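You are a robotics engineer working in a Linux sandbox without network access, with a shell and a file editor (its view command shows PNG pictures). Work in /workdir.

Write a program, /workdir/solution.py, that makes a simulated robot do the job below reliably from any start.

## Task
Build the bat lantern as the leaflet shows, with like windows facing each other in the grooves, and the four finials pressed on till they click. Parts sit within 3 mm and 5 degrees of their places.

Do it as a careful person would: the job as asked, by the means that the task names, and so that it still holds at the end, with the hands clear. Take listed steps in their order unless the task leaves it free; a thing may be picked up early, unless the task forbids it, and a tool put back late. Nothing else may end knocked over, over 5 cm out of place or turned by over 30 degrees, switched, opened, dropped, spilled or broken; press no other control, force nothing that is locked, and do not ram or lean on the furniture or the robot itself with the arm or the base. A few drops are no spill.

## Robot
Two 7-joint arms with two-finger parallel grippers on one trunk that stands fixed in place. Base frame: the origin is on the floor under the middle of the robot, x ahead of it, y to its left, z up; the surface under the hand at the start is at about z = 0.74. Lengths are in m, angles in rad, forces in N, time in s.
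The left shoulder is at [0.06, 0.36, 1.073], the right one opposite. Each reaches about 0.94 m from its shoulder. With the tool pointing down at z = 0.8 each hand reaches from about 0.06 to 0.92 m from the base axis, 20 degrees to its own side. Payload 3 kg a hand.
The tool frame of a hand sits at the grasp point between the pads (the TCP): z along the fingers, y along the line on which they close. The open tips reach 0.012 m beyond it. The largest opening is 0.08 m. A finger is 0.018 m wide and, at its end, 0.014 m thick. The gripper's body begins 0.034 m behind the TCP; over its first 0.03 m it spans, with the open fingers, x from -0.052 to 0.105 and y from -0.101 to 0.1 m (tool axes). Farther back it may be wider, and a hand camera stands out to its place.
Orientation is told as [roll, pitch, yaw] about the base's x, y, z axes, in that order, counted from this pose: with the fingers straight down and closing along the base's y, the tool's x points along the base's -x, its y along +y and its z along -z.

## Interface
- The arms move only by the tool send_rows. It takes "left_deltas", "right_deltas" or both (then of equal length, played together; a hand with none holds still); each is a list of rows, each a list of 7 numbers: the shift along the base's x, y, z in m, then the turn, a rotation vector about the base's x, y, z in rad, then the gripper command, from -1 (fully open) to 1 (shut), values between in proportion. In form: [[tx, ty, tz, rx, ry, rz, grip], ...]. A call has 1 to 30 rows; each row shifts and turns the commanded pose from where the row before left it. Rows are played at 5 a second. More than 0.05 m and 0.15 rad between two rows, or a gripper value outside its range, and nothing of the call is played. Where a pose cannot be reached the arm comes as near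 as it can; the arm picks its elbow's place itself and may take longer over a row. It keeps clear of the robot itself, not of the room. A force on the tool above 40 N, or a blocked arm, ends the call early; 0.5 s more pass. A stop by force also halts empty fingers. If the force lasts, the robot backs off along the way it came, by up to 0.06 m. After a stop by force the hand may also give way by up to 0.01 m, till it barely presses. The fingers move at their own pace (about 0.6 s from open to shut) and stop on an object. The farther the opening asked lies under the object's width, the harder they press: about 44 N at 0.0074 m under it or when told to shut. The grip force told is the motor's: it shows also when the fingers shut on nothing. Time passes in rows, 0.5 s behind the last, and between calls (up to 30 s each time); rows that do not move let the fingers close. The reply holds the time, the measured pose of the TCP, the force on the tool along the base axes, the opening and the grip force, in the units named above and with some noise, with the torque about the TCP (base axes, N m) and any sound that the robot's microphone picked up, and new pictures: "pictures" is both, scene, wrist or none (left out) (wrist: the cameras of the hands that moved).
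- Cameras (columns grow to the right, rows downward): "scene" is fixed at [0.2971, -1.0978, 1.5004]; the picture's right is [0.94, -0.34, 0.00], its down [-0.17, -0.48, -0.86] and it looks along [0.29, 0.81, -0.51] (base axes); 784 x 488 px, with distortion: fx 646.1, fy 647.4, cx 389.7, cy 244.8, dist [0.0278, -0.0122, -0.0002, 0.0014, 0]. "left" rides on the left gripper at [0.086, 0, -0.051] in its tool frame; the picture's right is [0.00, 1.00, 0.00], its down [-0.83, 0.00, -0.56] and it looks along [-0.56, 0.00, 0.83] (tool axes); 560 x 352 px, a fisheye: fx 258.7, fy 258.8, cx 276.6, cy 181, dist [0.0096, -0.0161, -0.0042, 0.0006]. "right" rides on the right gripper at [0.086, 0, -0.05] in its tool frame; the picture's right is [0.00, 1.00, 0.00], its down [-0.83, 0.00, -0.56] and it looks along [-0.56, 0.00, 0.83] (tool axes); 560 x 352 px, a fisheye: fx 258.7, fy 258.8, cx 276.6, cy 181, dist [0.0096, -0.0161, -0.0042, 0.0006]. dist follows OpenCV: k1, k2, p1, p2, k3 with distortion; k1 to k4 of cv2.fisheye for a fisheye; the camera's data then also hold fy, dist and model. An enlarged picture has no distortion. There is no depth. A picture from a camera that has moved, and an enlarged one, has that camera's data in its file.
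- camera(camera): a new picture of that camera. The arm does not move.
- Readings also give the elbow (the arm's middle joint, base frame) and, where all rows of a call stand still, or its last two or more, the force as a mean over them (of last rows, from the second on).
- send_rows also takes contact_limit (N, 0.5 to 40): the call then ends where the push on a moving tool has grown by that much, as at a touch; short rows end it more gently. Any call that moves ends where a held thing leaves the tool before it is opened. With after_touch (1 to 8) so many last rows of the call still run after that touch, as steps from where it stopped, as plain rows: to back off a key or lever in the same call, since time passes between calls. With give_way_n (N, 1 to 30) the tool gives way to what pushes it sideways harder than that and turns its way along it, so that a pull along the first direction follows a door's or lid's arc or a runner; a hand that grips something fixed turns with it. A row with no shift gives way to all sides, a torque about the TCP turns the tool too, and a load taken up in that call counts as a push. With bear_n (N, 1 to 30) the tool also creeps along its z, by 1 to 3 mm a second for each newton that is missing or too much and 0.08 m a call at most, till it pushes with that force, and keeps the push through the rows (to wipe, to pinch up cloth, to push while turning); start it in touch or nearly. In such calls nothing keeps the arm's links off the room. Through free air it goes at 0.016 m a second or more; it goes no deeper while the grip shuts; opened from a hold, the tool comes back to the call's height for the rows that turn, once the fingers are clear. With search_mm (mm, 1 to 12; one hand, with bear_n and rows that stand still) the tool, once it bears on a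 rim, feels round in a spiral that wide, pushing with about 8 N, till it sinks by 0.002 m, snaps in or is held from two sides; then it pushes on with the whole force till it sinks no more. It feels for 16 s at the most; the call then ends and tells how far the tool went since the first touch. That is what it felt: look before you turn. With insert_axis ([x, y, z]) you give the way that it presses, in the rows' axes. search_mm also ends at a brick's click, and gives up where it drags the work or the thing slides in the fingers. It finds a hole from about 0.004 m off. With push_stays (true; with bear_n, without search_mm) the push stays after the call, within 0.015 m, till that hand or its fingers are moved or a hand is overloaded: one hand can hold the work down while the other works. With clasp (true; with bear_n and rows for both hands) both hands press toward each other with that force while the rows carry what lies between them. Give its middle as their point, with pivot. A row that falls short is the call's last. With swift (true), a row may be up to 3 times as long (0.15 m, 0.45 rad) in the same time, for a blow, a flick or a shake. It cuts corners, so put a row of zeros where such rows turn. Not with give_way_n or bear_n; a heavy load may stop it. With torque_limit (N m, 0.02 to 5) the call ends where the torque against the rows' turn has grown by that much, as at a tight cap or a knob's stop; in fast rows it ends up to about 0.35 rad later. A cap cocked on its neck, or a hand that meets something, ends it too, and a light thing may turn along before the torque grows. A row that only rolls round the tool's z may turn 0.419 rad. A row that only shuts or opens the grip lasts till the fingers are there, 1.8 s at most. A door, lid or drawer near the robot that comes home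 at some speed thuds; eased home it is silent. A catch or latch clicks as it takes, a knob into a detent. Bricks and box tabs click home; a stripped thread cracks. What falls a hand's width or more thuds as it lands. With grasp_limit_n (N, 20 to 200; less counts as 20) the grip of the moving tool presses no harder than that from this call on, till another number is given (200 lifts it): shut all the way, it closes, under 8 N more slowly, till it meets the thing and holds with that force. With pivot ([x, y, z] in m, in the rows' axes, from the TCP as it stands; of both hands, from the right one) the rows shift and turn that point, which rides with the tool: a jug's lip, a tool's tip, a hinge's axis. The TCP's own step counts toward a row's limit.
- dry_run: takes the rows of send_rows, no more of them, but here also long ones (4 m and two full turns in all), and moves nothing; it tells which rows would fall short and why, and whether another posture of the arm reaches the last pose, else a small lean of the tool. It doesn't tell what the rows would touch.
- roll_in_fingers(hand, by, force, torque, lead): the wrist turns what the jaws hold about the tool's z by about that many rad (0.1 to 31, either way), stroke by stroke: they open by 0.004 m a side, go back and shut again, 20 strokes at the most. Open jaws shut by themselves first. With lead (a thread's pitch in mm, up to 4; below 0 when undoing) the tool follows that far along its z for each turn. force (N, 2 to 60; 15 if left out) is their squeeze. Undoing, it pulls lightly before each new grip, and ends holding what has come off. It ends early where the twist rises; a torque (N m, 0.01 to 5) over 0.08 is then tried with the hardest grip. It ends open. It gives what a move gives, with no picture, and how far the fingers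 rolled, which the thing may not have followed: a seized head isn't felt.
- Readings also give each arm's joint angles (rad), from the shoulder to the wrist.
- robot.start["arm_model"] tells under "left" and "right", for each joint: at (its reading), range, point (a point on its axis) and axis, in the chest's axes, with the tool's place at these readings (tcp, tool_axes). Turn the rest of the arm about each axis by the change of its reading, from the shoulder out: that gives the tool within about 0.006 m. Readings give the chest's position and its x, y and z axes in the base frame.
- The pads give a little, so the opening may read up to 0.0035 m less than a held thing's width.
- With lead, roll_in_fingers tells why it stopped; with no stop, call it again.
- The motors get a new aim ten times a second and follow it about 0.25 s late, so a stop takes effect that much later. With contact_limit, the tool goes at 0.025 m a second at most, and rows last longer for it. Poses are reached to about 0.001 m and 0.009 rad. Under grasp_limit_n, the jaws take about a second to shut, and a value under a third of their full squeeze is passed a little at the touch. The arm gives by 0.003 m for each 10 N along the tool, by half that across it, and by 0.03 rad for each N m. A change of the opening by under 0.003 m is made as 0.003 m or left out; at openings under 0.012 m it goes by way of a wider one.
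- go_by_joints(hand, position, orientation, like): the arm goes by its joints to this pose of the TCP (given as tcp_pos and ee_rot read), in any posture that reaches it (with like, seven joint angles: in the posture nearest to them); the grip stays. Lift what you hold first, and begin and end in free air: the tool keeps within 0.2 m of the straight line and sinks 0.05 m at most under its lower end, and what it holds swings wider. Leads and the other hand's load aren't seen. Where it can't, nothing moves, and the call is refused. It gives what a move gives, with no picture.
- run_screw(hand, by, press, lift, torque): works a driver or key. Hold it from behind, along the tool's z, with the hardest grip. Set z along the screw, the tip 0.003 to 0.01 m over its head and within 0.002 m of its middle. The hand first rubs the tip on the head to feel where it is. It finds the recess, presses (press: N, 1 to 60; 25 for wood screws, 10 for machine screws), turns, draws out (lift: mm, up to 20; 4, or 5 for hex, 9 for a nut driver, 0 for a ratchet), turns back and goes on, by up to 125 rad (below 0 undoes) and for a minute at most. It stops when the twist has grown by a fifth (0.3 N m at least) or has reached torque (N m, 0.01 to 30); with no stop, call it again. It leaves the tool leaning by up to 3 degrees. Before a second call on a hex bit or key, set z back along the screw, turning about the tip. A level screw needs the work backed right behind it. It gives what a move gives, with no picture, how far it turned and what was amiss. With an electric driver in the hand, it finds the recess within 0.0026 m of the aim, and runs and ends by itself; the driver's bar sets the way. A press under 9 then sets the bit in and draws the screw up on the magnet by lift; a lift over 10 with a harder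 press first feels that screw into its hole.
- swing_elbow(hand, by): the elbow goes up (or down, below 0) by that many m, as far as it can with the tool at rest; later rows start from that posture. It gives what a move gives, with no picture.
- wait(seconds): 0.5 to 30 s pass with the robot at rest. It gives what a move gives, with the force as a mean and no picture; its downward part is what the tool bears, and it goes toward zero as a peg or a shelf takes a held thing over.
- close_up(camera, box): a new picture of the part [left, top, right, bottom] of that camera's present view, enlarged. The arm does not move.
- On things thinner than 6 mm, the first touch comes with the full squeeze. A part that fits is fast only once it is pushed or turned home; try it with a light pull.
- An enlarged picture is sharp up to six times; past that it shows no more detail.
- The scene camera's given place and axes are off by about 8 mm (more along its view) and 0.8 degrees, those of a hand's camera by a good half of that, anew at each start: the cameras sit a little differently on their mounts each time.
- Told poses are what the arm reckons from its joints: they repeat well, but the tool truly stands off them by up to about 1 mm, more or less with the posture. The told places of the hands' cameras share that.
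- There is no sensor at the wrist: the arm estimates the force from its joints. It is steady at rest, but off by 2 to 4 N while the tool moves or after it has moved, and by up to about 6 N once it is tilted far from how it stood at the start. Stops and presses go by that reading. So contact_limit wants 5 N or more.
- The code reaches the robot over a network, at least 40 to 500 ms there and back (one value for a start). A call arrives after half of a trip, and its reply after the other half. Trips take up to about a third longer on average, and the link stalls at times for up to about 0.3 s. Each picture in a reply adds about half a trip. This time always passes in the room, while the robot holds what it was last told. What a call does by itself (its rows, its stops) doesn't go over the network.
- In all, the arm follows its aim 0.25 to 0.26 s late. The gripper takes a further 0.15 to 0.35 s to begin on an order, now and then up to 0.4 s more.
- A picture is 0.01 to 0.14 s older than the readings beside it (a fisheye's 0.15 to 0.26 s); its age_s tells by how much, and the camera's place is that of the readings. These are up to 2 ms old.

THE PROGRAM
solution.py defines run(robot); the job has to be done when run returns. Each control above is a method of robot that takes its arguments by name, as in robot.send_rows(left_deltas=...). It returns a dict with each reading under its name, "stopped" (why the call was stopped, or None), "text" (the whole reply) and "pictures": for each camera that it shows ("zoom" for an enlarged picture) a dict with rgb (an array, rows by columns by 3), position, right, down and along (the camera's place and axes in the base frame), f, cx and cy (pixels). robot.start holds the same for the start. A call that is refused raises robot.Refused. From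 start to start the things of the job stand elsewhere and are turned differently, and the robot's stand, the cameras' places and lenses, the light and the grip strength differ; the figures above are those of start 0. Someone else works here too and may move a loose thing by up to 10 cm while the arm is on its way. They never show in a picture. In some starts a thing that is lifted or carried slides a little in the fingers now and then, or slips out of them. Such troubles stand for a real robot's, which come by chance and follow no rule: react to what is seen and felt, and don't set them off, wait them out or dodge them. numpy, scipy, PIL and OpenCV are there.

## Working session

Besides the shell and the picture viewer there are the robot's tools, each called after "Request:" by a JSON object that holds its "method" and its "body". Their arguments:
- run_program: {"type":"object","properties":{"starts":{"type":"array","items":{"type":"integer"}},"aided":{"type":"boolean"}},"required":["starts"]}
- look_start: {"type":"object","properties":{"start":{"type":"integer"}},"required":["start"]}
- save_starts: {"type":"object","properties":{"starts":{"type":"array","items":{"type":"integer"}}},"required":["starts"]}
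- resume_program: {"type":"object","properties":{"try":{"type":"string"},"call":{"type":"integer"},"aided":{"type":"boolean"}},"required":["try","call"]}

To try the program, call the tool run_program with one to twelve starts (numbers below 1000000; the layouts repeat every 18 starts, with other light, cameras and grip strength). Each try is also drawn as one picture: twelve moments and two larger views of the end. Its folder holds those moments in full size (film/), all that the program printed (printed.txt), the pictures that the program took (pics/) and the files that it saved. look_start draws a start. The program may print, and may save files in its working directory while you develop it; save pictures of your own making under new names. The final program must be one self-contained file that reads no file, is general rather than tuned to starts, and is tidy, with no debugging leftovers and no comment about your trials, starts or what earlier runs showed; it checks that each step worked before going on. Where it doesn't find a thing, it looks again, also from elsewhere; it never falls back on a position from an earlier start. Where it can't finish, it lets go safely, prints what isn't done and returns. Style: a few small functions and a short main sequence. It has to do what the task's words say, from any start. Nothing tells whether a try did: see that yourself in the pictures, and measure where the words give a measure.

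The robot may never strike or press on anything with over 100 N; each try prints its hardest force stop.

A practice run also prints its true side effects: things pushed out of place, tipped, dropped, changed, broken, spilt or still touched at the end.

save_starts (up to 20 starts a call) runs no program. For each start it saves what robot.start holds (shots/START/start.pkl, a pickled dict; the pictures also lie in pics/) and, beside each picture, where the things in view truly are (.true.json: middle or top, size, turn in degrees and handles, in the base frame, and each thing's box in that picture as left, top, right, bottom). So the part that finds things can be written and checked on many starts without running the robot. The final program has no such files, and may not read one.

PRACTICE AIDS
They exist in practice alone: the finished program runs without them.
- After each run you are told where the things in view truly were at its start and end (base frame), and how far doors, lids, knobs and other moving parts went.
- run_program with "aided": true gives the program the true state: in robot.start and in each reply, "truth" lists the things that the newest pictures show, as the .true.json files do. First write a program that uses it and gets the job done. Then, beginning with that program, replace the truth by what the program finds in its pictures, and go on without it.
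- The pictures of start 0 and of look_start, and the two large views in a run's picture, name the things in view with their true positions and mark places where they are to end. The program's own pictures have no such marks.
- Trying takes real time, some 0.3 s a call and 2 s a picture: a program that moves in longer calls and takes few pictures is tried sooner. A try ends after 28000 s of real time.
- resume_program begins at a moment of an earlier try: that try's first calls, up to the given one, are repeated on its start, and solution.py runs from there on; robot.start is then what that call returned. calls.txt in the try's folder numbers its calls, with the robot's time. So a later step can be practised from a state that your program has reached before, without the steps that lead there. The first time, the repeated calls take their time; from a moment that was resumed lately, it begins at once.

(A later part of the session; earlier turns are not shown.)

```bash
cd /workdir && grep -v SHORT runs/038_start30/log.txt | sed -n 412,556p | cut -c1-230
```

```text
1067.9 advance =========== finial #13 try 2 call 539
1067.9   -> plan_for finial w15 left -22/0>-29/0 seat cost 4.1 goal [631.0, -54.0, 860.0]
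1080.3    nof#215 FINIAL sh 0.78 (0.78/192) moved [-0.3, 0.26, 0.67] [-0.09, -0.37, -1.74] at [487.8, 106.9, 740.7] rpy[0.0, 0.0, 5.8] TRUTH d[-0.2, -0.1, 0.7] yaw -14.0 tilt 0
1086.4       play l {'contact_limit': 7} err [-0.13, -0.15, 0.55] [-0.1, 0.02, 0.03] z 754.5 F [-0.3, 0.8, -0.4] w 0.0241 
1089.9   -> pick w 0.0140
1093.0    nof#216 LANTERN sh 0.86 (0.85/2017) moved [3.78, 0.04, 0.26] [0.03, 0.05, -2.31] at [674.6, -13.4, 746.2] rpy[0.0, 0.1, -2.2] TRUTH d[-1.4, -0.4, 0.2] yaw -92.0 tilt 0
1093.0    nof#217 LANTERN sh 0.91 (0.91/2799) moved [1.43, -1.1, 0.53] [0.03, 0.01, 0.04] at [676.0, -14.5, 746.7] rpy[0.1, 0.1, -2.2] TRUTH d[0.1, -1.5, 0.7] yaw -92.0 tilt 0
1093.0    nof#218 FINIAL sh 0.87 (0.84/120 0.93/35) moved [-0.71, 0.37, 1.17] [-0.88, -0.92, 0.01] at [629.8, -52.9, 896.1] rpy[-0.1, -1.2, -29.8] TRUTH d[-1.4, 0.3, 1.1] yaw -19.0 tilt 0
1093.0    nof#219 FRAME sh 0.97 (0.98/626 0.95/650) moved [0.06, -0.16, -0.03] [0.1, 0.08, 0.14] at [674.8, -13.7, 857.1] rpy[0.1, 0.0, -1.9] TRUTH d[-1.2, -0.7, 0.1] yaw -92.0 tilt 0
1093.0   -> aim goal [633.5, -52.4, 860.1] rpy[0.0, 0.0, -31.9] hold [0.8, -0.0, 13.4] rpy[179.7, 1.2, 180.0]
1093.0 HARNESS miss [3.7, 0.6, 0.0]
1101.1       play l {'contact_limit': 7} err [-0.1, 0.0, 16.14] [0.0, 0.0, 0.0] z 883.2 F [1.7, 0.9, 0.1] w 0.014 stopped in row 7 touchan
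1118.3       TEXT ['the left tool went since the first touch: [-0.0027, 0.0007, -0.0014]']
1118.3       play l {'bear_n': 10, 'insert_axis': [0, 0, -1], 'search_mm': 3} err  z 881.6 F [1.0, 1.6, 9.5] w 0.0136 
1121.2       play l {'contact_limit': 7} err [-0.7, -0.6, 6.94] [0.38, -0.37, -0.53] z 874.0 F [1.5, 1.3, 1.8] w 0.014 stopped in row 12 toucha
1123.4       play l {'bear_n': 24, 'insert_axis': [0, 0, -1]} err  z 872.5 F [3.8, -0.8, 23.4] w 0.014 
1125.6       play l {'bear_n': 30, 'insert_axis': [0, 0, -1]} err  z 872.2 F [3.7, -0.2, 30.2] w 0.014 
1125.6   -> push_in True off [1.89, -2.68, -1.33] [-0.5, -0.87, -0.2]
1129.4       play l {} err [-5.4, 2.6, -20.3] [0.69, 0.78, -0.0] z 902.5 F [1.7, 1.8, -0.8] w 0.0238 
1129.4    nof#220 LANTERN sh 0.84 (0.83/1860) moved [0.2, 0.62, 0.44] [0.02, -0.01, -0.29] at [674.8, -12.8, 746.4] rpy[0.0, -0.0, -2.5] TRUTH d[-0.2, 0.2, 0.4] yaw -92.0 tilt 0
1129.4    nof#221 LANTERN sh 0.91 (0.91/2621) moved [0.77, -1.47, 0.38] [0.03, 0.02, 0.14] at [675.6, -14.3, 746.8] rpy[0.0, 0.0, -2.3] TRUTH d[0.6, -1.3, 0.8] yaw -92.0 tilt 0
1129.4    nof#222 FINIAL sh 0.66 (0.72/163 0.55/92) moved [3.14, -2.29, 0.56] [-0.67, 2.96, 0.83] at [640.3, -54.0, 860.7] rpy[-0.7, 2.9, -1.1] TRUTH d[-6.1, 3.1, 4.7] yaw 57.0 tilt 90
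1129.4 PRINT the finial has not clicked
1136.6 advance =========== finial #13 try 3 call 563
1136.6 search ['finial']
1140.6    nof#223 LANTERN sh 0.89 (0.89/2938) moved [1.0, -1.43, 0.38] [0.02, 0.02, 0.11] at [675.8, -14.2, 746.8] rpy[0.0, 0.0, -2.4] TRUTH d[0.8, -1.2, 0.8] yaw -92.0 tilt 0
1140.6    rest1#224 FINIAL sh 0.54 (0.44/126 0.41/126) moved [0.0, 0.0, 0.0] [0.0, 0.0, 0.0] at [646.6, -58.3, 855.2] rpy[-0.3, 2.4, -11.8] TRUTH d[0.0, -1.3, -0.9] yaw 57.0 tilt 90
1140.6    nof#225 LANTERN sh 0.89 (0.89/2937) moved [0.93, -1.32, 0.29] [0.02, 0.02, 0.12] at [675.7, -14.1, 746.7] rpy[0.0, 0.0, -2.4] TRUTH d[0.7, -1.1, 0.7] yaw -92.0 tilt 0
1140.6    rest13#226 FINIAL sh 0.78 (0.88/53 0.60/205) moved [0.0, 0.0, 0.0] [0.0, 0.0, 0.0] at [699.2, -69.9, 776.4] rpy[106.4, 88.4, -163.6] TRUTH d[-14.8, -4.9, -94.7] yaw 95.0 tilt 0
1140.6    nof#227 LANTERN sh 0.89 (0.89/2937) moved [0.94, -1.42, 0.26] [0.02, 0.02, 0.12] at [675.8, -14.2, 746.6] rpy[0.0, 0.0, -2.4] TRUTH d[0.8, -1.2, 0.6] yaw -92.0 tilt 0
1140.6    rest84#228 FINIAL sh 0.79 (0.95/102 0.46/215) moved [0.0, 0.0, 0.0] [0.0, 0.0, 0.0] at [673.7, -69.4, 769.2] rpy[92.0, -2.1, 177.7] TRUTH d[27.2, -1.4, -98.2] yaw 57.0 tilt 90
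1157.9    nof#229 LANTERN sh 0.89 (0.89/2938) moved [0.93, -1.39, 0.39] [0.02, 0.02, 0.12] at [675.8, -14.2, 746.8] rpy[0.0, 0.0, -2.4] TRUTH d[0.8, -1.2, 0.8] yaw -92.0 tilt 0
1157.9    rest1#230 FINIAL sh 0.42 (0.42/170 0.39/168) moved [0.0, 0.0, 0.0] [0.0, 0.0, 0.0] at [646.1, -53.6, 864.3] rpy[2.9, 6.3, -6.7] TRUTH d[0.2, 2.7, 8.2] yaw 57.0 tilt 90
1157.9    nof#231 LANTERN sh 0.90 (0.90/2937) moved [0.92, -1.35, 0.25] [0.02, 0.02, 0.12] at [675.7, -14.1, 746.6] rpy[0.0, 0.0, -2.4] TRUTH d[0.7, -1.2, 0.6] yaw -92.0 tilt 0
1157.9    rest13#232 FINIAL sh 0.61 (0.78/86 0.27/188) moved [0.0, 0.0, 0.0] [0.0, 0.0, 0.0] at [666.6, -105.7, 755.4] rpy[6.5, 83.8, -162.2] TRUTH d[8.8, -50.8, -110.4] yaw 57.0 tilt 90
1157.9    nof#233 LANTERN sh 0.89 (0.89/2937) moved [0.92, -1.34, 0.26] [0.02, 0.02, 0.11] at [675.7, -14.1, 746.6] rpy[0.0, 0.0, -2.4] TRUTH d[0.7, -1.1, 0.6] yaw -92.0 tilt 0
1157.9    rest84#234 FINIAL sh 0.59 (0.29/63 0.46/262) moved [0.0, 0.0, 0.0] [0.0, 0.0, 0.0] at [653.1, -100.2, 786.3] rpy[93.5, -0.1, 168.4] TRUTH d[8.3, -32.4, -81.4] yaw 57.0 tilt 90
1178.7    nof#235 LANTERN sh 0.93 (0.93/2945) moved [0.69, 0.15, 0.36] [-0.02, -0.01, 0.15] at [675.5, -12.6, 746.7] rpy[0.0, -0.0, -2.3] TRUTH d[0.5, 0.4, 0.7] yaw -92.0 tilt 0
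1178.7    rest1#236 FINIAL sh 0.53 (0.59/130 0.25/101) moved [0.0, 0.0, 0.0] [0.0, 0.0, 0.0] at [645.3, -58.3, 858.0] rpy[-2.0, 4.2, -8.3] TRUTH d[-0.8, -1.0, 2.0] yaw 57.0 tilt 90
1178.7    nof#237 LANTERN sh 0.93 (0.93/2945) moved [0.6, 0.11, 0.47] [-0.02, -0.01, 0.15] at [675.4, -12.7, 746.9] rpy[0.0, -0.0, -2.3] TRUTH d[0.4, 0.3, 0.9] yaw -92.0 tilt 0
1178.7    rest13#238 FINIAL sh 0.93 (0.92/58 -) moved [0.0, 0.0, 0.0] [0.0, 0.0, 0.0] at [684.4, -70.5, 769.9] rpy[132.9, 87.4, -139.7] TRUTH d[37.9, -2.6, -97.4] yaw 57.0 tilt 90
1178.7    nof#239 LANTERN sh 0.93 (0.93/2945) moved [0.6, 0.12, 0.47] [-0.02, -0.01, 0.15] at [675.4, -12.7, 746.8] rpy[0.0, -0.0, -2.3] TRUTH d[0.4, 0.3, 0.8] yaw -92.0 tilt 0
1178.7    rest84#240 FINIAL sh 0.91 (0.90/58 -) moved [0.0, 0.0, 0.0] [0.0, 0.0, 0.0] at [695.5, -71.0, 769.4] rpy[90.9, 0.7, 178.1] TRUTH d[-18.1, -6.0, -101.8] yaw 95.0 tilt 0
1197.7    rest14#241 FINIAL sh 0.73 (0.73/34 -) moved [0.0, 0.0, 0.0] [0.0, 0.0, 0.0] at [705.5, -52.5, 770.2] rpy[-162.1, 85.9, 13.6] TRUTH d[-19.4, 2.4, -101.5] yaw 95.0 tilt 0
1197.7    nof#242 FINIAL sh 0.79 (0.66/40 -) moved [-0.27, 0.63, -1.45] [0.07, -1.15, -0.52] at [705.3, -51.8, 768.8] rpy[-164.2, 84.7, 11.0] TRUTH d[-19.7, 3.1, -103.2] yaw 95.0 tilt 0
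1197.7   -> advance off 118.5
1197.7 advance =========== finial #13 try 4 call 599
1197.7   -> plan_for NONE finial
1197.7   -> plan_for NONE finial
1197.7   -> plan_for NONE finial
1197.7   -> plan_for NONE finial
1197.7 PRINT there is no way to get at the finial
1230.0 advance =========== finial #13 try 5 call 601
1230.0 search ['finial']
1234.2    nof#243 LANTERN sh 0.93 (0.93/2945) moved [0.64, 0.15, 0.47] [-0.02, -0.01, 0.15] at [675.5, -12.6, 746.9] rpy[0.0, -0.0, -2.3] TRUTH d[0.5, 0.4, 0.9] yaw -92.0 tilt 0
1234.2    rest1#244 FINIAL sh 0.00 (- -) moved [0.0, 0.0, 0.0] [0.0, 0.0, 0.0] at [705.3, -51.8, 768.8] rpy[-164.2, 84.7, 11.0] TRUTH d[-19.7, 3.1, -103.2] yaw 95.0 tilt 0
1234.2    nof#245 LANTERN sh 0.93 (0.93/2945) moved [0.63, 0.15, 0.46] [-0.02, -0.01, 0.15] at [675.5, -12.6, 746.8] rpy[0.0, -0.0, -2.3] TRUTH d[0.4, 0.4, 0.8] yaw -92.0 tilt 0
1234.2    rest13#246 FINIAL sh 0.94 (0.94/54 -) moved [0.0, 0.0, 0.0] [0.0, 0.0, 0.0] at [669.9, -71.9, 769.4] rpy[-167.2, 86.6, -79.4] TRUTH d[23.3, -4.0, -98.2] yaw 57.0 tilt 90
1234.2    nof#247 LANTERN sh 0.93 (0.93/2945) moved [0.63, 0.14, 0.48] [-0.02, -0.01, 0.15] at [675.5, -12.7, 746.9] rpy[0.0, -0.0, -2.3] TRUTH d[0.4, 0.3, 0.9] yaw -92.0 tilt 0
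1234.2    rest84#248 FINIAL sh 0.93 (0.93/54 -) moved [0.0, 0.0, 0.0] [0.0, 0.0, 0.0] at [670.1, -71.9, 769.4] rpy[93.1, -1.2, 177.8] TRUTH d[23.5, -3.9, -98.2] yaw 57.0 tilt 90
1249.0    nof#249 LANTERN sh 0.94 (0.93/2945) moved [0.63, 0.12, 0.47] [-0.02, -0.01, 0.15] at [675.4, -12.7, 746.9] rpy[0.0, -0.0, -2.3] TRUTH d[0.4, 0.3, 0.9] yaw -92.0 tilt 0
1249.0    rest1#250 FINIAL sh 0.77 (0.77/31 -) moved [0.0, 0.0, 0.0] [0.0, 0.0, 0.0] at [706.2, -52.0, 768.7] rpy[-164.6, 85.9, 11.3] TRUTH d[-18.7, 2.8, -103.0] yaw 95.0 tilt 0
1249.0    nof#251 LANTERN sh 0.94 (0.93/2945) moved [0.63, 0.13, 0.47] [-0.02, -0.01, 0.15] at [675.5, -12.7, 746.9] rpy[0.0, -0.0, -2.3] TRUTH d[0.4, 0.3, 0.9] yaw -92.0 tilt 0
1249.0    rest13#252 FINIAL sh 0.27 (- 0.47/78) moved [0.0, 0.0, 0.0] [0.0, 0.0, 0.0] at [630.7, 20.6, 765.7] rpy[-157.5, 86.7, 136.9] TRUTH d[21.3, -30.4, 12.2] yaw -2.0 tilt 90
1249.0    nof#253 LANTERN sh 0.94 (0.94/2945) moved [0.64, 0.13, 0.47] [-0.02, -0.01, 0.15] at [675.5, -12.7, 746.9] rpy[0.0, -0.0, -2.3] TRUTH d[0.5, 0.3, 0.9] yaw -92.0 tilt 0
1249.0    rest84#254 FINIAL sh 0.00 (- -) moved [0.0, 0.0, 0.0] [0.0, 0.0, 0.0] at [643.9, 0.4, 783.7] rpy[170.0, 0.0, -90.0] TRUTH d[28.0, -40.6, 19.9] yaw -2.0 tilt 90
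1263.6       play r {} err [1.02, 1.9, 0.13] [0.07, -0.06, 0.02] z 1094.4 F [-0.9, -2.5, 0.9] w 0.0 
1268.6    nof#255 LANTERN sh 0.88 (0.88/2938) moved [0.64, -1.58, 0.99] [0.02, 0.02, 0.13] at [675.5, -14.4, 747.4] rpy[0.0, 0.0, -2.4] TRUTH d[0.5, -1.4, 1.4] yaw -92.0 tilt 0
1268.6    rest1#256 FINIAL sh 0.96 (0.12/35 -) moved [0.0, 0.0, 0.0] [0.0, 0.0, 0.0] at [700.8, -46.3, 776.7] rpy[168.4, 78.4, -14.2] TRUTH d[-24.0, 8.2, -96.5] yaw 95.0 tilt 0
1268.6    nof#257 LANTERN sh 0.89 (0.89/2938) moved [0.65, -1.68, 1.02] [0.02, 0.02, 0.12] at [675.5, -14.5, 747.4] rpy[0.0, 0.0, -2.4] TRUTH d[0.5, -1.5, 1.4] yaw -92.0 tilt 0
1268.6    rest13#258 FINIAL sh 0.73 (0.87/46 0.46/172) moved [0.0, 0.0, 0.0] [0.0, 0.0, 0.0] at [682.7, -67.5, 763.5] rpy[-0.9, 2.5, -6.3] TRUTH d[36.2, -10.3, -92.5] yaw 57.0 tilt 90
1268.6    nof#259 LANTERN sh 0.89 (0.89/2938) moved [0.71, -1.63, 0.97] [0.02, 0.02, 0.12] at [675.5, -14.4, 747.4] rpy[0.0, 0.0, -2.4] TRUTH d[0.5, -1.4, 1.4] yaw -92.0 tilt 0
1268.6    rest84#260 FINIAL sh 0.77 (0.98/94 0.40/236) moved [0.0, 0.0, 0.0] [0.0, 0.0, 0.0] at [666.9, -72.5, 770.4] rpy[94.8, 0.2, 177.8] TRUTH d[20.3, -4.6, -97.5] yaw 57.0 tilt 90
1284.5    nof#261 LANTERN sh 0.88 (0.88/2938) moved [0.67, -1.63, 0.98] [0.02, 0.02, 0.13] at [675.5, -14.4, 747.4] rpy[0.0, 0.0, -2.4] TRUTH d[0.5, -1.4, 1.4] yaw -92.0 tilt 0
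1284.5    rest1#262 FINIAL sh 0.20 (0.08/85 0.71/51) moved [0.0, 0.0, 0.0] [0.0, 0.0, 0.0] at [704.7, -51.8, 769.3] rpy[156.0, 84.5, -30.2] TRUTH d[-20.2, 3.3, -102.7] yaw 95.0 tilt 0
1284.5    nof#263 LANTERN sh 0.90 (0.90/2939) moved [1.19, -1.46, 0.44] [0.01, 0.01, 0.11] at [676.0, -14.3, 746.8] rpy[0.0, 0.0, -2.4] TRUTH d[1.0, -1.3, 0.8] yaw -92.0 tilt 0
1284.5    rest13#264 FINIAL sh 0.72 (0.91/46 0.44/219) moved [0.0, 0.0, 0.0] [0.0, 0.0, 0.0] at [626.2, -148.7, 751.4] rpy[-179.4, 70.2, -92.4] TRUTH d[-20.3, -81.4, -119.3] yaw 57.0 tilt 90
1284.5    nof#265 LANTERN sh 0.91 (0.90/2939) moved [1.19, -1.43, 0.44] [0.01, 0.01, 0.12] at [676.0, -14.2, 746.8] rpy[0.0, 0.0, -2.4] TRUTH d[1.0, -1.2, 0.8] yaw -92.0 tilt 0
1284.5    rest84#266 FINIAL sh 0.71 (0.88/17 0.63/120) moved [0.0, 0.0, 0.0] [0.0, 0.0, 0.0] at [617.2, -141.7, 750.3] rpy[135.0, -3.2, 135.9] TRUTH d[-24.7, -78.8, -124.5] yaw 57.0 tilt 90
1304.9    nof#267 LANTERN sh 0.94 (0.94/2945) moved [0.83, -0.34, 0.06] [-0.02, -0.01, 0.14] at [675.7, -13.1, 746.4] rpy[0.0, -0.0, -2.3] TRUTH d[0.6, -0.1, 0.4] yaw -92.0 tilt 0
1304.9    rest1#268 FINIAL sh 0.74 (0.72/62 -) moved [0.0, 0.0, 0.0] [0.0, 0.0, 0.0] at [702.5, -52.2, 769.6] rpy[132.4, 88.9, -50.0] TRUTH d[-22.4, 2.3, -101.5] yaw 95.0 tilt 0
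1304.9    nof#269 LANTERN sh 0.95 (0.95/2945) moved [0.68, -0.06, 0.27] [-0.02, -0.01, 0.14] at [675.5, -12.9, 746.7] rpy[0.0, -0.0, -2.3] TRUTH d[0.5, 0.1, 0.7] yaw -92.0 tilt 0
1304.9    rest13#270 FINIAL sh 1.00 (1.00/21 -) moved [0.0, 0.0, 0.0] [0.0, 0.0, 0.0] at [701.9, -6.1, 770.8] rpy[-179.3, 82.4, -113.4] TRUTH d[92.3, -37.1, 16.4] yaw -2.0 tilt 90
1304.9    nof#271 LANTERN sh 0.94 (0.94/2945) moved [0.77, -0.06, 0.28] [-0.02, -0.01, 0.14] at [675.6, -12.9, 746.7] rpy[0.0, -0.0, -2.3] TRUTH d[0.6, 0.1, 0.7] yaw -92.0 tilt 0
1304.9    rest84#272 FINIAL sh 1.00 (1.00/14 -) moved [0.0, 0.0, 0.0] [0.0, 0.0, 0.0] at [704.2, 6.3, 768.6] rpy[68.5, -0.6, 26.8] TRUTH d[94.8, -43.8, 19.7] yaw -2.0 tilt 90
1324.7    nof#273 LANTERN sh 0.89 (0.89/2937) moved [0.66, -1.28, 0.52] [0.02, 0.02, 0.14] at [675.5, -14.1, 746.9] rpy[0.0, 0.0, -2.3] TRUTH d[0.5, -1.1, 0.9] yaw -92.0 tilt 0
1324.7    rest1#274 FINIAL sh 0.94 (1.00/12 0.79/36) moved [0.0, 0.0, 0.0] [0.0, 0.0, 0.0] at [702.0, -51.0, 768.6] rpy[-154.0, 78.5, 17.0] TRUTH d[-22.7, 4.8, -104.4] yaw 95.0 tilt 0
1324.7    nof#275 LANTERN sh 0.90 (0.91/2937) moved [0.42, -1.48, 0.75] [0.01, 0.01, 0.12] at [675.2, -14.3, 747.1] rpy[0.0, -0.0, -2.4] TRUTH d[0.2, -1.3, 1.1] yaw -92.0 tilt 0
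1324.7    rest13#276 FINIAL sh 0.63 (0.76/60 0.32/68) moved [0.0, 0.0, 0.0] [0.0, 0.0, 0.0] at [728.2, -172.7, 755.1] rpy[-169.9, 80.3, -39.3] TRUTH d[7.2, -110.4, -117.8] yaw 95.0 tilt 0
1324.7    nof#277 LANTERN sh 0.91 (0.91/2937) moved [0.38, -1.5, 0.75] [0.02, 0.01, 0.12] at [675.2, -14.3, 747.1] rpy[0.0, 0.0, -2.4] TRUTH d[0.2, -1.3, 1.1] yaw -92.0 tilt 0
1324.7    rest84#278 FINIAL sh 0.74 (0.89/92 0.35/92) moved [0.0, 0.0, 0.0] [0.0, 0.0, 0.0] at [719.4, -173.8, 750.9] rpy[47.2, -14.4, 163.3] TRUTH d[9.5, -112.6, -112.9] yaw 95.0 tilt 0
1345.1    rest14#279 FINIAL sh 0.68 (0.75/128 0.27/61) moved [0.0, 0.0, 0.0] [0.0, 0.0, 0.0] at [720.2, -166.1, 749.4] rpy[-157.0, 84.5, 23.4] TRUTH d[-4.8, -112.1, -122.6] yaw 95.0 tilt 0
1345.1    nof#280 FINIAL sh 0.61 (0.75/128 0.28/61) moved [0.01, -0.46, -0.04] [-0.09, -0.04, -0.02] at [720.2, -166.6, 749.4] rpy[-158.0, 84.5, 22.4] TRUTH d[-4.8, -112.6, -122.6] yaw 95.0 tilt 0
1345.1 advance =========== finial #13 try 6 call 666
1345.1   -> plan_for finial w23 right 90/12>-90/14 aside cost 26.0 goal [469.0, -15.0, 747.0]
1358.1    nof#281 FINIAL sh 0.74 (0.75/82) moved [-0.09, -0.56, 1.29] [0.44, -5.65, 0.02] at [720.1, -167.1, 749.7] rpy[-156.4, 83.8, 24.0] TRUTH d[-4.8, -113.2, -122.4] yaw 95.0 tilt 0
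1358.1 PRINT the finial has moved
1363.4 advance =========== finial #13 try 7 call 672
1363.4   -> plan_for finial w23 right -89/17>89/14 aside cost 26.0 goal [469.0, -135.0, 747.0]
1375.7       play r {} err [0.6, 1.57, 1.59] [0.04, -0.07, 0.23] z 817.9 F [-1.2, -1.4, 1.0] w 0.0329 
1375.7    nof#282 FINIAL sh 0.69 (0.69/85) moved [0.86, 1.89, 0.45] [0.24, -3.66, -0.11] at [720.6, -168.1, 753.9] rpy[-143.7, 85.4, 36.5] TRUTH d[-4.4, -114.1, -117.8] yaw 95.0 tilt 0
1383.1       play r {'contact_limit': 7} err [-0.17, -0.25, 0.28] [0.1, 0.28, -0.1] z 761.6 F [-1.1, -0.4, 0.8] w 0.0329 
1387.0   -> pick w 0.0157
1388.5 PRINT the finial slipped out of the fingers
1389.7       TEXT ['heard: thud']
1392.6 advance =========== finial #13 try 8 call 685
1392.6 search ['finial']
1397.2    nof#283 LANTERN sh 0.34 (0.34/2946) moved [-0.04, -1.72, 2.16] [0.0, 0.0, 0.08] at [674.8, -14.5, 748.5] rpy[0.0, -0.0, -2.4] TRUTH d[6.8, 4.5, -23.5] yaw -93.0 tilt 4
1397.2    rest1#284 FINIAL sh 0.43 (0.41/161) moved [0.0, 0.0, 0.0] [0.0, 0.0, 0.0] at [716.8, -166.5, 767.2] rpy[164.4, -79.9, -162.7] TRUTH d[55.0, -78.8, -18.6] yaw -145.0 tilt 87
1397.2    nof#285 LANTERN sh 0.37 (0.38/2945) moved [-0.2, -1.41, 2.09] [0.0, -0.0, 0.07] at [674.6, -14.2, 748.5] rpy[0.0, -0.0, -2.4] TRUTH d[6.6, 4.8, -23.5] yaw -93.0 tilt 4
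1397.2    rest13#286 FINIAL sh 0.64 (0.64/190) moved [0.0, 0.0, 0.0] [0.0, 0.0, 0.0] at [829.6, 45.6, 751.9] rpy[-152.9, 89.3, -21.2] TRUTH d[116.3, 105.8, -148.2] yaw 94.0 tilt 4
1397.2    nof#287 LANTERN sh 0.37 (0.38/2946) moved [-0.33, -1.55, 2.38] [0.0, -0.0, 0.08] at [674.5, -14.3, 748.8] rpy[0.0, -0.0, -2.4] TRUTH d[6.5, 4.7, -23.2] yaw -93.0 tilt 4
1397.2    rest84#288 FINIAL sh 0.58 (0.58/146) moved [0.0, 0.0, 0.0] [0.0, 0.0, 0.0] at [829.4, 45.7, 753.5] rpy[89.2, -1.8, -136.6] TRUTH d[115.8, 105.7, -146.4] yaw 94.0 tilt 4
1397.2    nof#289 LANTERN sh 0.34 (0.34/2942) moved [-0.37, -1.69, 1.97] [0.0, 0.0, 0.09] at [674.4, -14.5, 748.3] rpy[0.0, -0.0, -2.4] TRUTH d[6.4, 4.5, -23.7] yaw -93.0 tilt 4
1397.2    rest13#290 FINIAL sh 0.72 (0.71/137) moved [0.0, 0.0, 0.0] [0.0, 0.0, 0.0] at [650.7, -69.2, 754.1] rpy[77.7, 89.5, 25.7] TRUTH d[6.5, 10.1, -29.8] yaw -145.0 tilt 87
1424.7    rest14#291 FINIAL sh 0.66 (0.68/84 0.43/164) moved [0.0, 0.0, 0.0] [0.0, 0.0, 0.0] at [653.9, -72.7, 759.5] rpy[-76.9, 81.8, 10.0] TRUTH d[3.5, 26.3, -24.1] yaw -145.0 tilt 87
1424.7    nof#292 FINIAL sh 0.58 (0.89/105 0.38/161) moved [-0.02, 0.03, -0.7] [-0.08, -0.32, -0.05] at [653.9, -72.6, 758.8] rpy[-77.9, 81.5, 9.1] TRUTH d[3.5, 26.3, -24.9] yaw -145.0 tilt 87
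1424.7   -> advance off 111.0
1424.7 advance =========== finial #14 try 1 call 704
1424.7   -> plan_for finial w15 left -133/45>-90/-29 aside cost 13.9 goal [479.0, 148.0, 742.0]
1436.8    nof#293 FINIAL sh 0.63 (0.68/195) moved [-5.17, -10.52, 2.42] [-4.85, 0.08, -0.16] at [641.8, 273.9, 755.9] rpy[56.3, 83.7, -78.7] TRUTH d[0.0, -0.8, -1.5] yaw -31.0 tilt 87
1436.8 PRINT the finial has moved
1442.1 advance =========== finial #14 try 2 call 710
1442.1   -> plan_for finial w15 right 47/-30>90/44 aside cost 13.9 goal [480.0, -92.0, 742.0]
1452.8    nof#294 FINIAL sh 0.84 (0.84/169) moved [0.7, 0.12, 0.88] [-2.93, -0.19, -0.03] at [642.5, 274.1, 757.4] rpy[75.4, 82.3, -59.7] TRUTH d[0.7, -0.7, -0.2] yaw -31.0 tilt 87
1458.8       play r {'contact_limit': 7} err [0.54, -0.11, 0.36] [0.18, 0.1, 0.02] z 770.1 F [-1.8, -2.7, 2.5] w 0.0248 
1462.3   -> pick w 0.0140
1468.0    nof#295 LANTERN sh 0.36 (0.36/2842) moved [-0.17, -0.94, 1.31] [0.0, -0.0, -0.05] at [674.6, -13.7, 747.7] rpy[0.0, -0.0, -2.5] TRUTH d[6.6, 5.3, -24.3] yaw -93.0 tilt 4
1468.0    nof#296 FINIAL sh 0.85 (0.84/104) moved [1.34, 2.49, 1.74] [-2.26, -1.08, 0.5] at [481.8, -90.8, 774.3] rpy[-1.2, -12.9, 91.0] TRUTH d[-0.4, -2.3, 1.0] yaw 98.0 tilt 12
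1472.5       play r {} err [0.11, 1.99, -0.95] [0.05, -0.11, 0.18] z 760.4 F [-2.3, -1.6, 3.6] w 0.014 
1474.5       play r {'contact_limit': 7} err [0.51, 2.39, 9.25] [0.34, -0.57, 0.03] z 759.6 F [-2.6, -2.1, 3.7] w 0.014 stopped in row 7 touchan
1478.4    nof#297 FINIAL sh 0.82 (0.81/162) moved [-0.21, 1.37, 0.81] [1.06, -0.24, 1.02] at [480.0, -90.4, 740.8] rpy[-0.2, -1.2, 91.0] TRUTH d[-0.1, -2.7, 0.8] yaw 97.0 tilt 0
1478.4 advance =========== finial #14 try 3 call 728
1478.4   -> plan_for finial w15 right 31/-1>27/0 seat cost 4.1 goal [636.0, 28.0, 860.0]
1490.2    nof#298 FINIAL sh 0.88 (0.88/184) moved [-0.62, 0.71, 0.74] [-2.14, 1.57, -0.24] at [479.3, -89.6, 740.8] rpy[1.4, 0.9, 90.8] TRUTH d[-0.4, -1.4, 0.8] yaw 97.0 tilt 0
1496.4       play r {'contact_limit': 7} err [-0.54, -0.4, -0.45] [0.03, 0.13, 0.34] z 753.7 F [-2.3, -0.4, 0.8] w 0.0241 
1500.0   -> pick w 0.0136
1503.1    nof#299 LANTERN sh 0.44 (0.44/2107) moved [2.38, 0.14, -0.21] [0.01, -0.02, 0.6] at [677.2, -12.6, 745.7] rpy[0.0, -0.0, -1.9] TRUTH d[7.2, 5.3, -36.3] yaw -93.0 tilt 11
1503.1    nof#300 LANTERN sh 0.28 (0.28/2704) moved [0.46, 0.76, 0.3] [-0.0, 0.0, 0.07] at [675.3, -12.0, 746.7] rpy[0.0, -0.0, -2.4] TRUTH d[5.3, 6.0, -34.3] yaw -93.0 tilt 10
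1511.8    nof#301 LANTERN sh 0.51 (0.51/3047) moved [11.11, 19.48, 0.02] [-0.0, 0.03, 0.7] at [685.9, 6.7, 746.0] rpy[-0.0, 0.0, -1.8] TRUTH d[17.9, 24.7, -26.0] yaw -93.0 tilt 4
1523.0    nof#302 LANTERN sh 0.55 (0.56/3049) moved [8.58, -14.45, 0.01] [-0.03, 0.0, 0.65] at [683.4, -27.2, 746.0] rpy[-0.0, 0.0, -1.8] TRUTH d[15.4, -9.2, -26.0] yaw -93.0 tilt 4
1523.0 PRINT the lantern has moved
1532.5       TEXT ['heard: thud']
1533.7 advance =========== finial #14 try 4 call 751
1533.7 search ['finial']
```

```bash
cd /workdir && ls runs | grep -v "^03[0-6]" | tail -20 | tr '\n' ' '; echo; for d in runs/037* runs/038*; do grep -v SHORT $d/log.txt | grep -A14 "HARNESS miss" | grep "HARNESS miss\|play\|push_in\|heard\|FINIAL sh" | cut -c1-190 | sed "s#^#${d#runs/} #" ; done | head -120
```

```text
028_start102 028_start111 028_start91 028_start92 028_start94 028_start95 028_start96 028_start97 028_start98 028_start99 038_start26 038_start27 038_start28 038_start29 038_start30 038_start31 038_start32 038_start33 038_start35 038_start38 
038_start26  702.4 HARNESS miss [4.2, 3.2, 0.0]
038_start26  712.4       play r {'contact_limit': 7} err [0.8, 0.2, 14.77] [0.0, 0.0, 0.0] z 882.7 F [0.7, 1.0, 1.5] w 0.0141 stopped in row 9 touchan
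038_start26  718.7       play r {'bear_n': 10, 'insert_axis': [0, 0, -1], 'search_mm': 3} err  z 878.1 F [-0.5, 0.8, 1.1] w 0.0137 stopped in row 8 (right hand): it sank and bears again, or i
038_start26  720.9       play r {'contact_limit': 7} err [0.1, 0.5, 10.07] [0.0, 0.0, 0.0] z 878.0 F [-0.2, -0.1, 0.3] w 0.0137 stopped in row 6 touchan
038_start26  723.4       play r {'bear_n': 24, 'insert_axis': [0, 0, -1]} err  z 872.1 F [-0.1, -1.3, 24.3] w 0.0137 
038_start26  725.9       play r {'bear_n': 30, 'insert_axis': [0, 0, -1]} err  z 872.1 F [0.2, -2.5, 30.4] w 0.0137 
038_start26  725.9   -> push_in True off [5.29, 3.85, -2.27] [0.31, -0.31, 0.07]
038_start26  728.1       TEXT ['heard: thud']
038_start26  730.2       play r {} err [-3.6, -1.1, -18.9] [-0.43, 0.13, -0.0] z 903.6 F [-1.1, -0.2, -0.1] w 0.0236 
038_start26  730.2    nof#150 FINIAL sh 0.57 (0.80/37 0.60/47) moved [-0.48, -2.93, -14.61] [-5.1, -7.17, -1.3] at [680.6, -8.3, 844.9] rpy[-5.4, -6.9, 2.3] TRUTH d[-20.7, -9.3, 96.8] yaw -21.0 tilt 51
038_start26 1125.3 HARNESS miss [-3.7, -0.7, 0.0]
038_start26 1136.3       play r {'contact_limit': 7} err [0.7, 0.3, 15.38] [-0.0, 0.0, -0.11] z 882.9 F [0.7, -0.4, 1.8] w 0.0141 stopped in row 9 touchan
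038_start26 1153.7       play r {'bear_n': 10, 'insert_axis': [0, 0, -1], 'search_mm': 3} err  z 881.5 F [0.7, -0.3, 8.2] w 0.0141 
038_start26 1155.7       play r {'contact_limit': 7} err [-0.5, -0.4, 9.28] [0.03, 0.16, 0.06] z 876.8 F [-0.5, 0.0, 2.0] w 0.0141 stopped in row 5 touchan
038_start26 1158.2       play r {'bear_n': 24, 'insert_axis': [0, 0, -1]} err  z 873.0 F [-3.7, -1.5, 21.1] w 0.0141 
038_start26 1160.7       play r {'bear_n': 30, 'insert_axis': [0, 0, -1]} err  z 873.0 F [-3.9, -2.7, 30.0] w 0.0137 
038_start26 1160.7   -> push_in True off [4.01, 1.61, -0.97] [-0.01, -0.75, -0.22]
038_start26 1165.0       play r {} err [-3.0, -0.5, -19.2] [-0.28, 0.64, 0.01] z 904.2 F [1.4, 1.2, 0.0] w 0.0239 
038_start26 1165.0    nof#204 FINIAL sh 0.61 (0.63/116 0.62/104) moved [-2.7, 0.65, -4.15] [-1.04, 4.75, 1.3] at [665.4, 74.2, 855.6] rpy[-0.7, 4.8, 4.2] TRUTH d[37.3, 12.4, 97.6] yaw 84.0 tilt 90
038_start27  806.9 HARNESS miss [5.6, -0.8, 0.0]
038_start27  815.0       play r {'contact_limit': 7} err [0.7, 0.6, 15.36] [0.0, 0.0, 0.0] z 883.2 F [2.8, 1.4, 3.2] w 0.0135 stopped in row 8 touchan
038_start27  832.2       play r {'bear_n': 10, 'insert_axis': [0, 0, -1], 'search_mm': 3} err  z 883.2 F [0.9, 1.9, 7.8] w 0.0135 
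038_start27  833.8       play r {'contact_limit': 7} err [0.6, 0.1, 15.37] [-0.26, 0.33, 0.97] z 883.2 F [0.7, 0.7, 1.5] w 0.0135 stopped in row 5 touchan
038_start27  833.8   -> push_in False off [1.16, -2.27, 8.91] [0.33, 0.04, 0.1]
038_start27  836.9    nof#177 FINIAL sh 0.93 (0.93/110 -) moved [-0.39, -0.11, 0.19] [-0.37, 1.44, -0.04] at [619.2, -159.5, 894.7] rpy[0.1, 1.7, 23.0] TRUTH d[0.5, 0.6, -0.3] yaw -45.0 tilt 0
038_start27  849.4       play r {'contact_limit': 7} err [0.5, 0.4, 7.66] [0.02, -0.05, -0.0] z 875.7 F [1.7, -1.7, 2.9] w 0.0135 stopped in row 17 toucha
038_start27  851.5       TEXT ['heard: snap']
038_start27  851.5       play r {'bear_n': 24, 'insert_axis': [0, 0, -1]} err  z 873.9 F [0.8, -1.5, 23.8] w 0.0135 
038_start27  851.5   -> push_in True off [2.25, 1.23, -0.58] [-0.1, -0.42, -0.2]
038_start27  997.5 HARNESS miss [4.0, -4.7, 0.0]
038_start27 1007.5       play r {'contact_limit': 7} err [0.5, 0.5, 14.9] [0.0, 0.0, 0.0] z 882.4 F [1.3, 1.4, 1.9] w 0.0136 stopped in row 9 touchan
038_start27 1024.7       play r {'bear_n': 10, 'insert_axis': [0, 0, -1], 'search_mm': 3} err  z 882.1 F [0.1, 0.5, 8.2] w 0.0136 
038_start27 1026.5       play r {'contact_limit': 7} err [-0.2, -0.3, 14.51] [0.17, -0.12, 1.09] z 882.0 F [0.5, 1.0, 2.0] w 0.0136 stopped in row 5 touchan
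038_start27 1026.5   -> push_in False off [1.05, -2.06, 8.06] [0.51, -0.47, -0.07]
038_start27 1030.0    nof#203 FINIAL sh 0.85 (0.80/111 -) moved [-0.65, 0.02, 0.11] [-0.08, 2.52, -0.12] at [629.0, -80.0, 895.2] rpy[0.7, 2.0, 22.7] TRUTH d[0.4, 0.0, 0.2] yaw -84.0 tilt 1
038_start27 1043.0       play r {'contact_limit': 7} err [0.5, 0.0, 7.6] [0.02, -0.05, 0.0] z 874.7 F [1.2, -0.5, 2.5] w 0.0136 stopped in row 17 toucha
038_start27 1045.2       TEXT ['heard: snap']
038_start27 1045.2       play r {'bear_n': 24, 'insert_axis': [0, 0, -1]} err  z 873.0 F [0.4, -0.5, 23.6] w 0.0136 
038_start27 1045.2   -> push_in True off [1.87, 1.03, -0.54] [0.26, -0.32, 0.54]
038_start28  667.8 HARNESS miss [3.0, 0.9, 0.0]
038_start28  678.8       play r {'contact_limit': 7} err [1.2, 0.5, 7.82] [0.1, 0.06, -0.0] z 875.7 F [-0.5, -0.4, 1.2] w 0.0137 stopped in row 16 toucha
038_start28  681.0       TEXT ['heard: snap']
038_start28  681.0       play r {'bear_n': 24, 'insert_axis': [0, 0, -1]} err  z 872.6 F [-3.2, -1.3, 23.8] w 0.0137 
038_start28  681.0   -> push_in True off [2.38, 1.5, -1.71] [0.43, -0.94, -0.07]
038_start28  684.8       play r {} err [-2.0, -2.0, -15.4] [-0.54, 0.81, -0.0] z 907.5 F [0.6, 0.8, 0.1] w 0.0238 
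038_start28  684.8    nof#163 FINIAL sh 0.90 (0.82/182 0.98/168) moved [-2.66, -1.44, 0.34] [-1.03, -0.23, -0.56] at [701.3, -70.8, 860.3] rpy[-1.0, -0.2, -0.2] TRUTH d[-0.7, -1.6, 0.3] yaw 8.0 tilt 0
038_start28  698.1    nof#164 FINIAL sh 0.12 (0.11/188) moved [0.51, 0.53, 0.27] [0.65, -0.4, -0.28] at [462.1, 0.6, 747.8] rpy[-74.9, 87.0, -15.6] TRUTH d[43.8, -86.9, 1.0] yaw 143.0 tilt 90
038_start28  919.2 HARNESS miss [-6.6, 2.4, 0.0]
038_start28  930.5       play l {'contact_limit': 7} err [1.0, -0.3, 14.95] [-0.06, -0.24, 0.06] z 882.1 F [0.0, 0.7, 0.9] w 0.0143 stopped in row 9 touchan
038_start28  947.6       play l {'bear_n': 10, 'insert_axis': [0, 0, -1], 'search_mm': 3} err  z 881.3 F [-1.0, 0.0, 7.9] w 0.0143 
038_start28  949.9       play l {'contact_limit': 7} err [0.2, -0.3, 13.75] [0.06, -0.23, 0.92] z 880.9 F [-1.3, -0.2, 2.5] w 0.0143 stopped in row 8 touchan
038_start28  949.9   -> push_in False off [0.59, -2.56, 7.3] [0.14, -0.53, -0.3]
038_start28  953.0    nof#200 FINIAL sh 0.86 (0.83/142 0.98/29) moved [0.52, -1.07, 1.27] [-11.05, -6.92, 0.13] at [701.0, 10.7, 896.2] rpy[0.2, -13.3, -59.0] TRUTH d[-0.3, 0.9, -0.1] yaw 76.0 tilt 16
038_start28  965.7       play l {'contact_limit': 7} err [0.6, -0.1, 8.43] [-0.25, -0.02, 0.08] z 873.9 F [-1.3, 0.1, 0.4] w 0.0143 stopped in row 17 toucha
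038_start28  967.9       play l {'bear_n': 24, 'insert_axis': [0, 0, -1]} err  z 873.7 F [-4.5, 3.1, 23.2] w 0.0143 
038_start28  970.0       play l {'bear_n': 30, 'insert_axis': [0, 0, -1]} err  z 873.7 F [-5.3, 4.0, 29.8] w 0.0143 
038_start28  970.0   -> push_in True off [2.35, -1.74, 1.75] [-0.66, -0.13, -0.34]
038_start29  808.2 HARNESS miss [-5.8, -4.3, 0.0]
038_start29  819.4       play r {'contact_limit': 7} err [0.3, -0.1, 16.17] [0.1, -0.29, 0.03] z 884.1 F [-0.1, -2.2, 0.0] w 0.0139 stopped in row 9 touchan
038_start29  836.9       play r {'bear_n': 10, 'insert_axis': [0, 0, -1], 'search_mm': 3} err  z 881.6 F [0.8, -1.4, 7.9] w 0.0137 
038_start29  839.9       play r {'contact_limit': 7} err [0.4, -0.3, 12.07] [-0.0, 0.0, 0.46] z 880.0 F [-0.7, -0.6, 1.0] w 0.0137 stopped in row 10 toucha
038_start29  842.4       play r {'bear_n': 24, 'insert_axis': [0, 0, -1]} err  z 874.9 F [-3.7, -2.6, 23.3] w 0.0137 
038_start29  845.0       play r {'bear_n': 30, 'insert_axis': [0, 0, -1]} err  z 874.7 F [-4.4, -3.3, 29.3] w 0.0137 
038_start29  845.0   -> push_in True off [2.03, 3.81, 0.33] [0.55, -1.23, -0.13]
038_start29  849.6       TEXT ['heard: thud']
038_start29  849.6       play r {} err [-3.5, -0.5, -20.2] [-0.45, 1.0, -0.01] z 904.9 F [0.1, -1.9, -2.6] w 0.0238 
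038_start29  849.6    nof#161 FINIAL sh 0.52 (0.71/120 0.29/102) moved [-4.21, 0.08, -6.3] [-11.78, 0.31, 0.91] at [759.3, -101.6, 853.5] rpy[-11.8, -0.2, -2.1] TRUTH d[13.3, 31.6, 111.2] yaw -104.0 til
038_start29 1904.8 HARNESS miss [-7.1, -3.6, 0.0]
038_start29 1915.0       play r {'contact_limit': 7} err [0.4, 1.0, 15.89] [0.02, -0.31, -0.06] z 882.8 F [2.5, -1.6, 0.0] w 0.0142 stopped in row 8 touchan
038_start29 1922.7       play r {'bear_n': 10, 'insert_axis': [0, 0, -1], 'search_mm': 3} err  z 877.6 F [-1.2, -1.1, 0.8] w 0.0139 stopped in row 8 (right hand): it sank and bears again, or i
038_start29 1924.7       play r {'contact_limit': 7} err [0.5, 0.0, 10.79] [0.12, -0.26, -0.0] z 877.7 F [-0.9, -0.9, 1.0] w 0.0139 stopped in row 5 touchan
038_start29 1927.3       play r {'bear_n': 24, 'insert_axis': [0, 0, -1]} err  z 872.7 F [-3.0, -2.2, 21.6] w 0.0137 
038_start29 1929.8       play r {'bear_n': 30, 'insert_axis': [0, 0, -1]} err  z 872.3 F [-5.4, -2.4, 29.6] w 0.0137 
038_start29 1929.8   -> push_in True off [5.4, -0.74, -1.05] [0.52, -1.19, -0.05]
038_start29 1932.4       TEXT ['heard: thud']
038_start29 1934.5       play r {} err [-3.6, -2.6, -19.4] [-0.37, 1.03, 0.0] z 904.4 F [1.7, 0.3, -3.5] w 0.0238 
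038_start29 1934.5    nof#358 FINIAL sh 0.41 (0.48/174 0.30/116) moved [0.01, -1.47, -4.65] [-1.79, 1.28, 0.21] at [689.7, -97.3, 854.8] rpy[-1.9, 1.2, -4.1] TRUTH d[22.0, 3.1, 112.8] yaw -101.0 tilt 90
038_start30  678.0 HARNESS miss [2.6, -1.9, 0.0]
038_start30  686.5       play r {'contact_limit': 7} err [0.8, 0.5, 14.98] [0.0, 0.0, 0.0] z 883.1 F [-1.8, -0.8, 0.8] w 0.0136 stopped in row 11 toucha
038_start30  703.7       play r {'bear_n': 10, 'insert_axis': [0, 0, -1], 'search_mm': 3} err  z 882.7 F [-2.0, 0.4, 7.0] w 0.0136 
038_start30  705.5       play r {'contact_limit': 7} err [0.3, -0.7, 14.49] [-0.04, 0.31, 1.03] z 882.6 F [-2.3, -0.4, 0.4] w 0.0136 stopped in row 6 touchan
038_start30  705.5   -> push_in False off [1.36, -2.38, 8.03] [0.39, -0.13, 0.15]
038_start30  708.7    nof#165 FINIAL sh 0.98 (0.98/110 -) moved [-0.65, -0.26, 0.77] [0.04, 0.34, 0.01] at [710.1, -53.9, 896.1] rpy[0.2, 0.3, 30.4] TRUTH d[0.2, -0.9, 0.1] yaw 97.0 tilt 1
038_start30  718.7       play r {'contact_limit': 7} err [0.7, 0.1, 7.74] [-0.01, -0.21, -0.0] z 875.3 F [-2.7, -0.1, 0.5] w 0.0136 stopped in row 17 toucha
038_start30  720.8       TEXT ['heard: snap']
038_start30  720.8       play r {'bear_n': 24, 'insert_axis': [0, 0, -1]} err  z 872.2 F [-4.5, -2.0, 24.0] w 0.0136 
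038_start30  720.8   -> push_in True off [2.43, 1.38, -1.79] [0.48, -0.43, -0.03]
038_start30 1093.0 HARNESS miss [3.7, 0.6, 0.0]
038_start30 1101.1       play l {'contact_limit': 7} err [-0.1, 0.0, 16.14] [0.0, 0.0, 0.0] z 883.2 F [1.7, 0.9, 0.1] w 0.014 stopped in row 7 touchan
038_start30 1118.3       play l {'bear_n': 10, 'insert_axis': [0, 0, -1], 'search_mm': 3} err  z 881.6 F [1.0, 1.6, 9.5] w 0.0136 
038_start30 1121.2       play l {'contact_limit': 7} err [-0.7, -0.6, 6.94] [0.38, -0.37, -0.53] z 874.0 F [1.5, 1.3, 1.8] w 0.014 stopped in row 12 toucha
038_start30 1123.4       play l {'bear_n': 24, 'insert_axis': [0, 0, -1]} err  z 872.5 F [3.8, -0.8, 23.4] w 0.014 
038_start30 1125.6       play l {'bear_n': 30, 'insert_axis': [0, 0, -1]} err  z 872.2 F [3.7, -0.2, 30.2] w 0.014 
038_start30 1125.6   -> push_in True off [1.89, -2.68, -1.33] [-0.5, -0.87, -0.2]
038_start30 1129.4       play l {} err [-5.4, 2.6, -20.3] [0.69, 0.78, -0.0] z 902.5 F [1.7, 1.8, -0.8] w 0.0238 
038_start30 1129.4    nof#222 FINIAL sh 0.66 (0.72/163 0.55/92) moved [3.14, -2.29, 0.56] [-0.67, 2.96, 0.83] at [640.3, -54.0, 860.7] rpy[-0.7, 2.9, -1.1] TRUTH d[-6.1, 3.1, 4.7] yaw 57.0 tilt 90
038_start31  734.2 HARNESS miss [-5.0, -1.7, 0.0]
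038_start31  742.2       play r {'contact_limit': 7} err [0.7, 0.2, 15.81] [0.0, 0.0, 0.0] z 882.4 F [0.2, -0.6, 0.7] w 0.014 stopped in row 8 touchan
038_start31  759.3       play r {'bear_n': 10, 'insert_axis': [0, 0, -1], 'search_mm': 3} err  z 882.2 F [-1.9, 0.3, 6.0] w 0.014 
038_start31  762.3       play r {'contact_limit': 7} err [-0.1, -0.3, 8.41] [0.22, -0.6, 0.86] z 875.0 F [-1.0, -1.2, 0.8] w 0.0138 stopped in row 12 toucha
038_start31  764.4       play r {'bear_n': 24, 'insert_axis': [0, 0, -1]} err  z 873.2 F [-4.1, -2.6, 24.0] w 0.0138 
038_start31  766.6       play r {'bear_n': 30, 'insert_axis': [0, 0, -1]} err  z 872.7 F [-4.1, -2.9, 30.0] w 0.0138 
038_start31  766.6   -> push_in True off [2.52, -2.15, -0.32] [0.59, -0.95, -0.2]
038_start31  770.5       play r {} err [-3.7, -0.7, -20.0] [-0.64, 0.62, 0.06] z 902.9 F [-0.7, -0.5, -1.3] w 0.0237 
038_start31  770.5    nof#193 FINIAL sh 0.72 (0.77/119 0.57/81) moved [2.83, -2.1, -5.81] [-1.67, -5.09, 0.58] at [747.6, -105.4, 853.7] rpy[-1.8, -5.0, 2.2] TRUTH d[8.6, 3.9, -2.4] yaw 117.0 tilt 90
038_start31 1037.5 HARNESS miss [-4.2, -1.5, 0.0]
038_start31 1046.8       play r {'contact_limit': 7} err [0.8, -0.3, 16.12] [0.05, -0.3, 0.0] z 882.7 F [-0.5, 0.4, -1.0] w 0.0138 stopped in row 8 touchan
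038_start31 1064.0       play r {'bear_n': 10, 'insert_axis': [0, 0, -1], 'search_mm': 3} err  z 882.2 F [0.0, 1.3, 5.8] w 0.0138 
038_start31 1065.9       play r {'contact_limit': 7} err [0.4, -1.0, 14.92] [0.3, 0.05, 0.51] z 881.5 F [-0.7, 0.5, -0.8] w 0.0138 stopped in row 6 touchan
038_start31 1065.9   -> push_in False off [0.9, -2.49, 8.47] [0.44, -0.59, -0.17]
038_start31 1069.2    nof#254 FINIAL sh 0.91 (0.90/117 -) moved [2.21, 1.26, -0.91] [1.42, -2.64, -0.05] at [749.0, -20.1, 893.2] rpy[-0.1, -2.9, 31.7] TRUTH d[1.5, 0.7, -0.8] yaw -39.0 tilt 8
038_start31 1080.3       play r {'contact_limit': 7} err [1.2, 0.8, 7.08] [0.0, 0.0, 0.0] z 874.9 F [-0.5, 0.7, -0.5] w 0.0138 stopped in row 18 toucha
038_start31 1082.5       TEXT ['heard: snap']
038_start31 1082.5       play r {'bear_n': 24, 'insert_axis': [0, 0, -1]} err  z 872.6 F [-3.1, -0.1, 24.5] w 0.0138 
038_start31 1082.5   -> push_in True off [2.66, 1.92, -1.65] [0.15, -0.79, -0.03]
038_start32 2252.0 HARNESS miss [4.6, 2.8, 0.0]
038_start32 2262.6       play r {'contact_limit': 7} err [-0.2, 1.0, 15.2] [0.0, 0.0, 0.0] z 883.0 F [-0.3, -1.3, 0.2] w 0.0138 stopped in row 10 toucha
038_start32 2280.0       play r {'bear_n': 10, 'insert_axis': [0, 0, -1], 'search_mm': 3} err  z 882.5 F [0.5, 1.6, 8.2] w 0.0138 
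038_start32 2283.4       play r {'contact_limit': 7} err [0.6, -0.1, 6.9] [0.31, 0.04, 1.09] z 874.7 F [-1.0, 0.0, 1.3] w 0.0138 stopped in row 13 toucha
038_start32 2285.9       play r {'bear_n': 24, 'insert_axis': [0, 0, -1]} err  z 873.2 F [2.0, 1.5, 24.0] w 0.0138 grep: runs/037*/log.txt: No such file or directory
```

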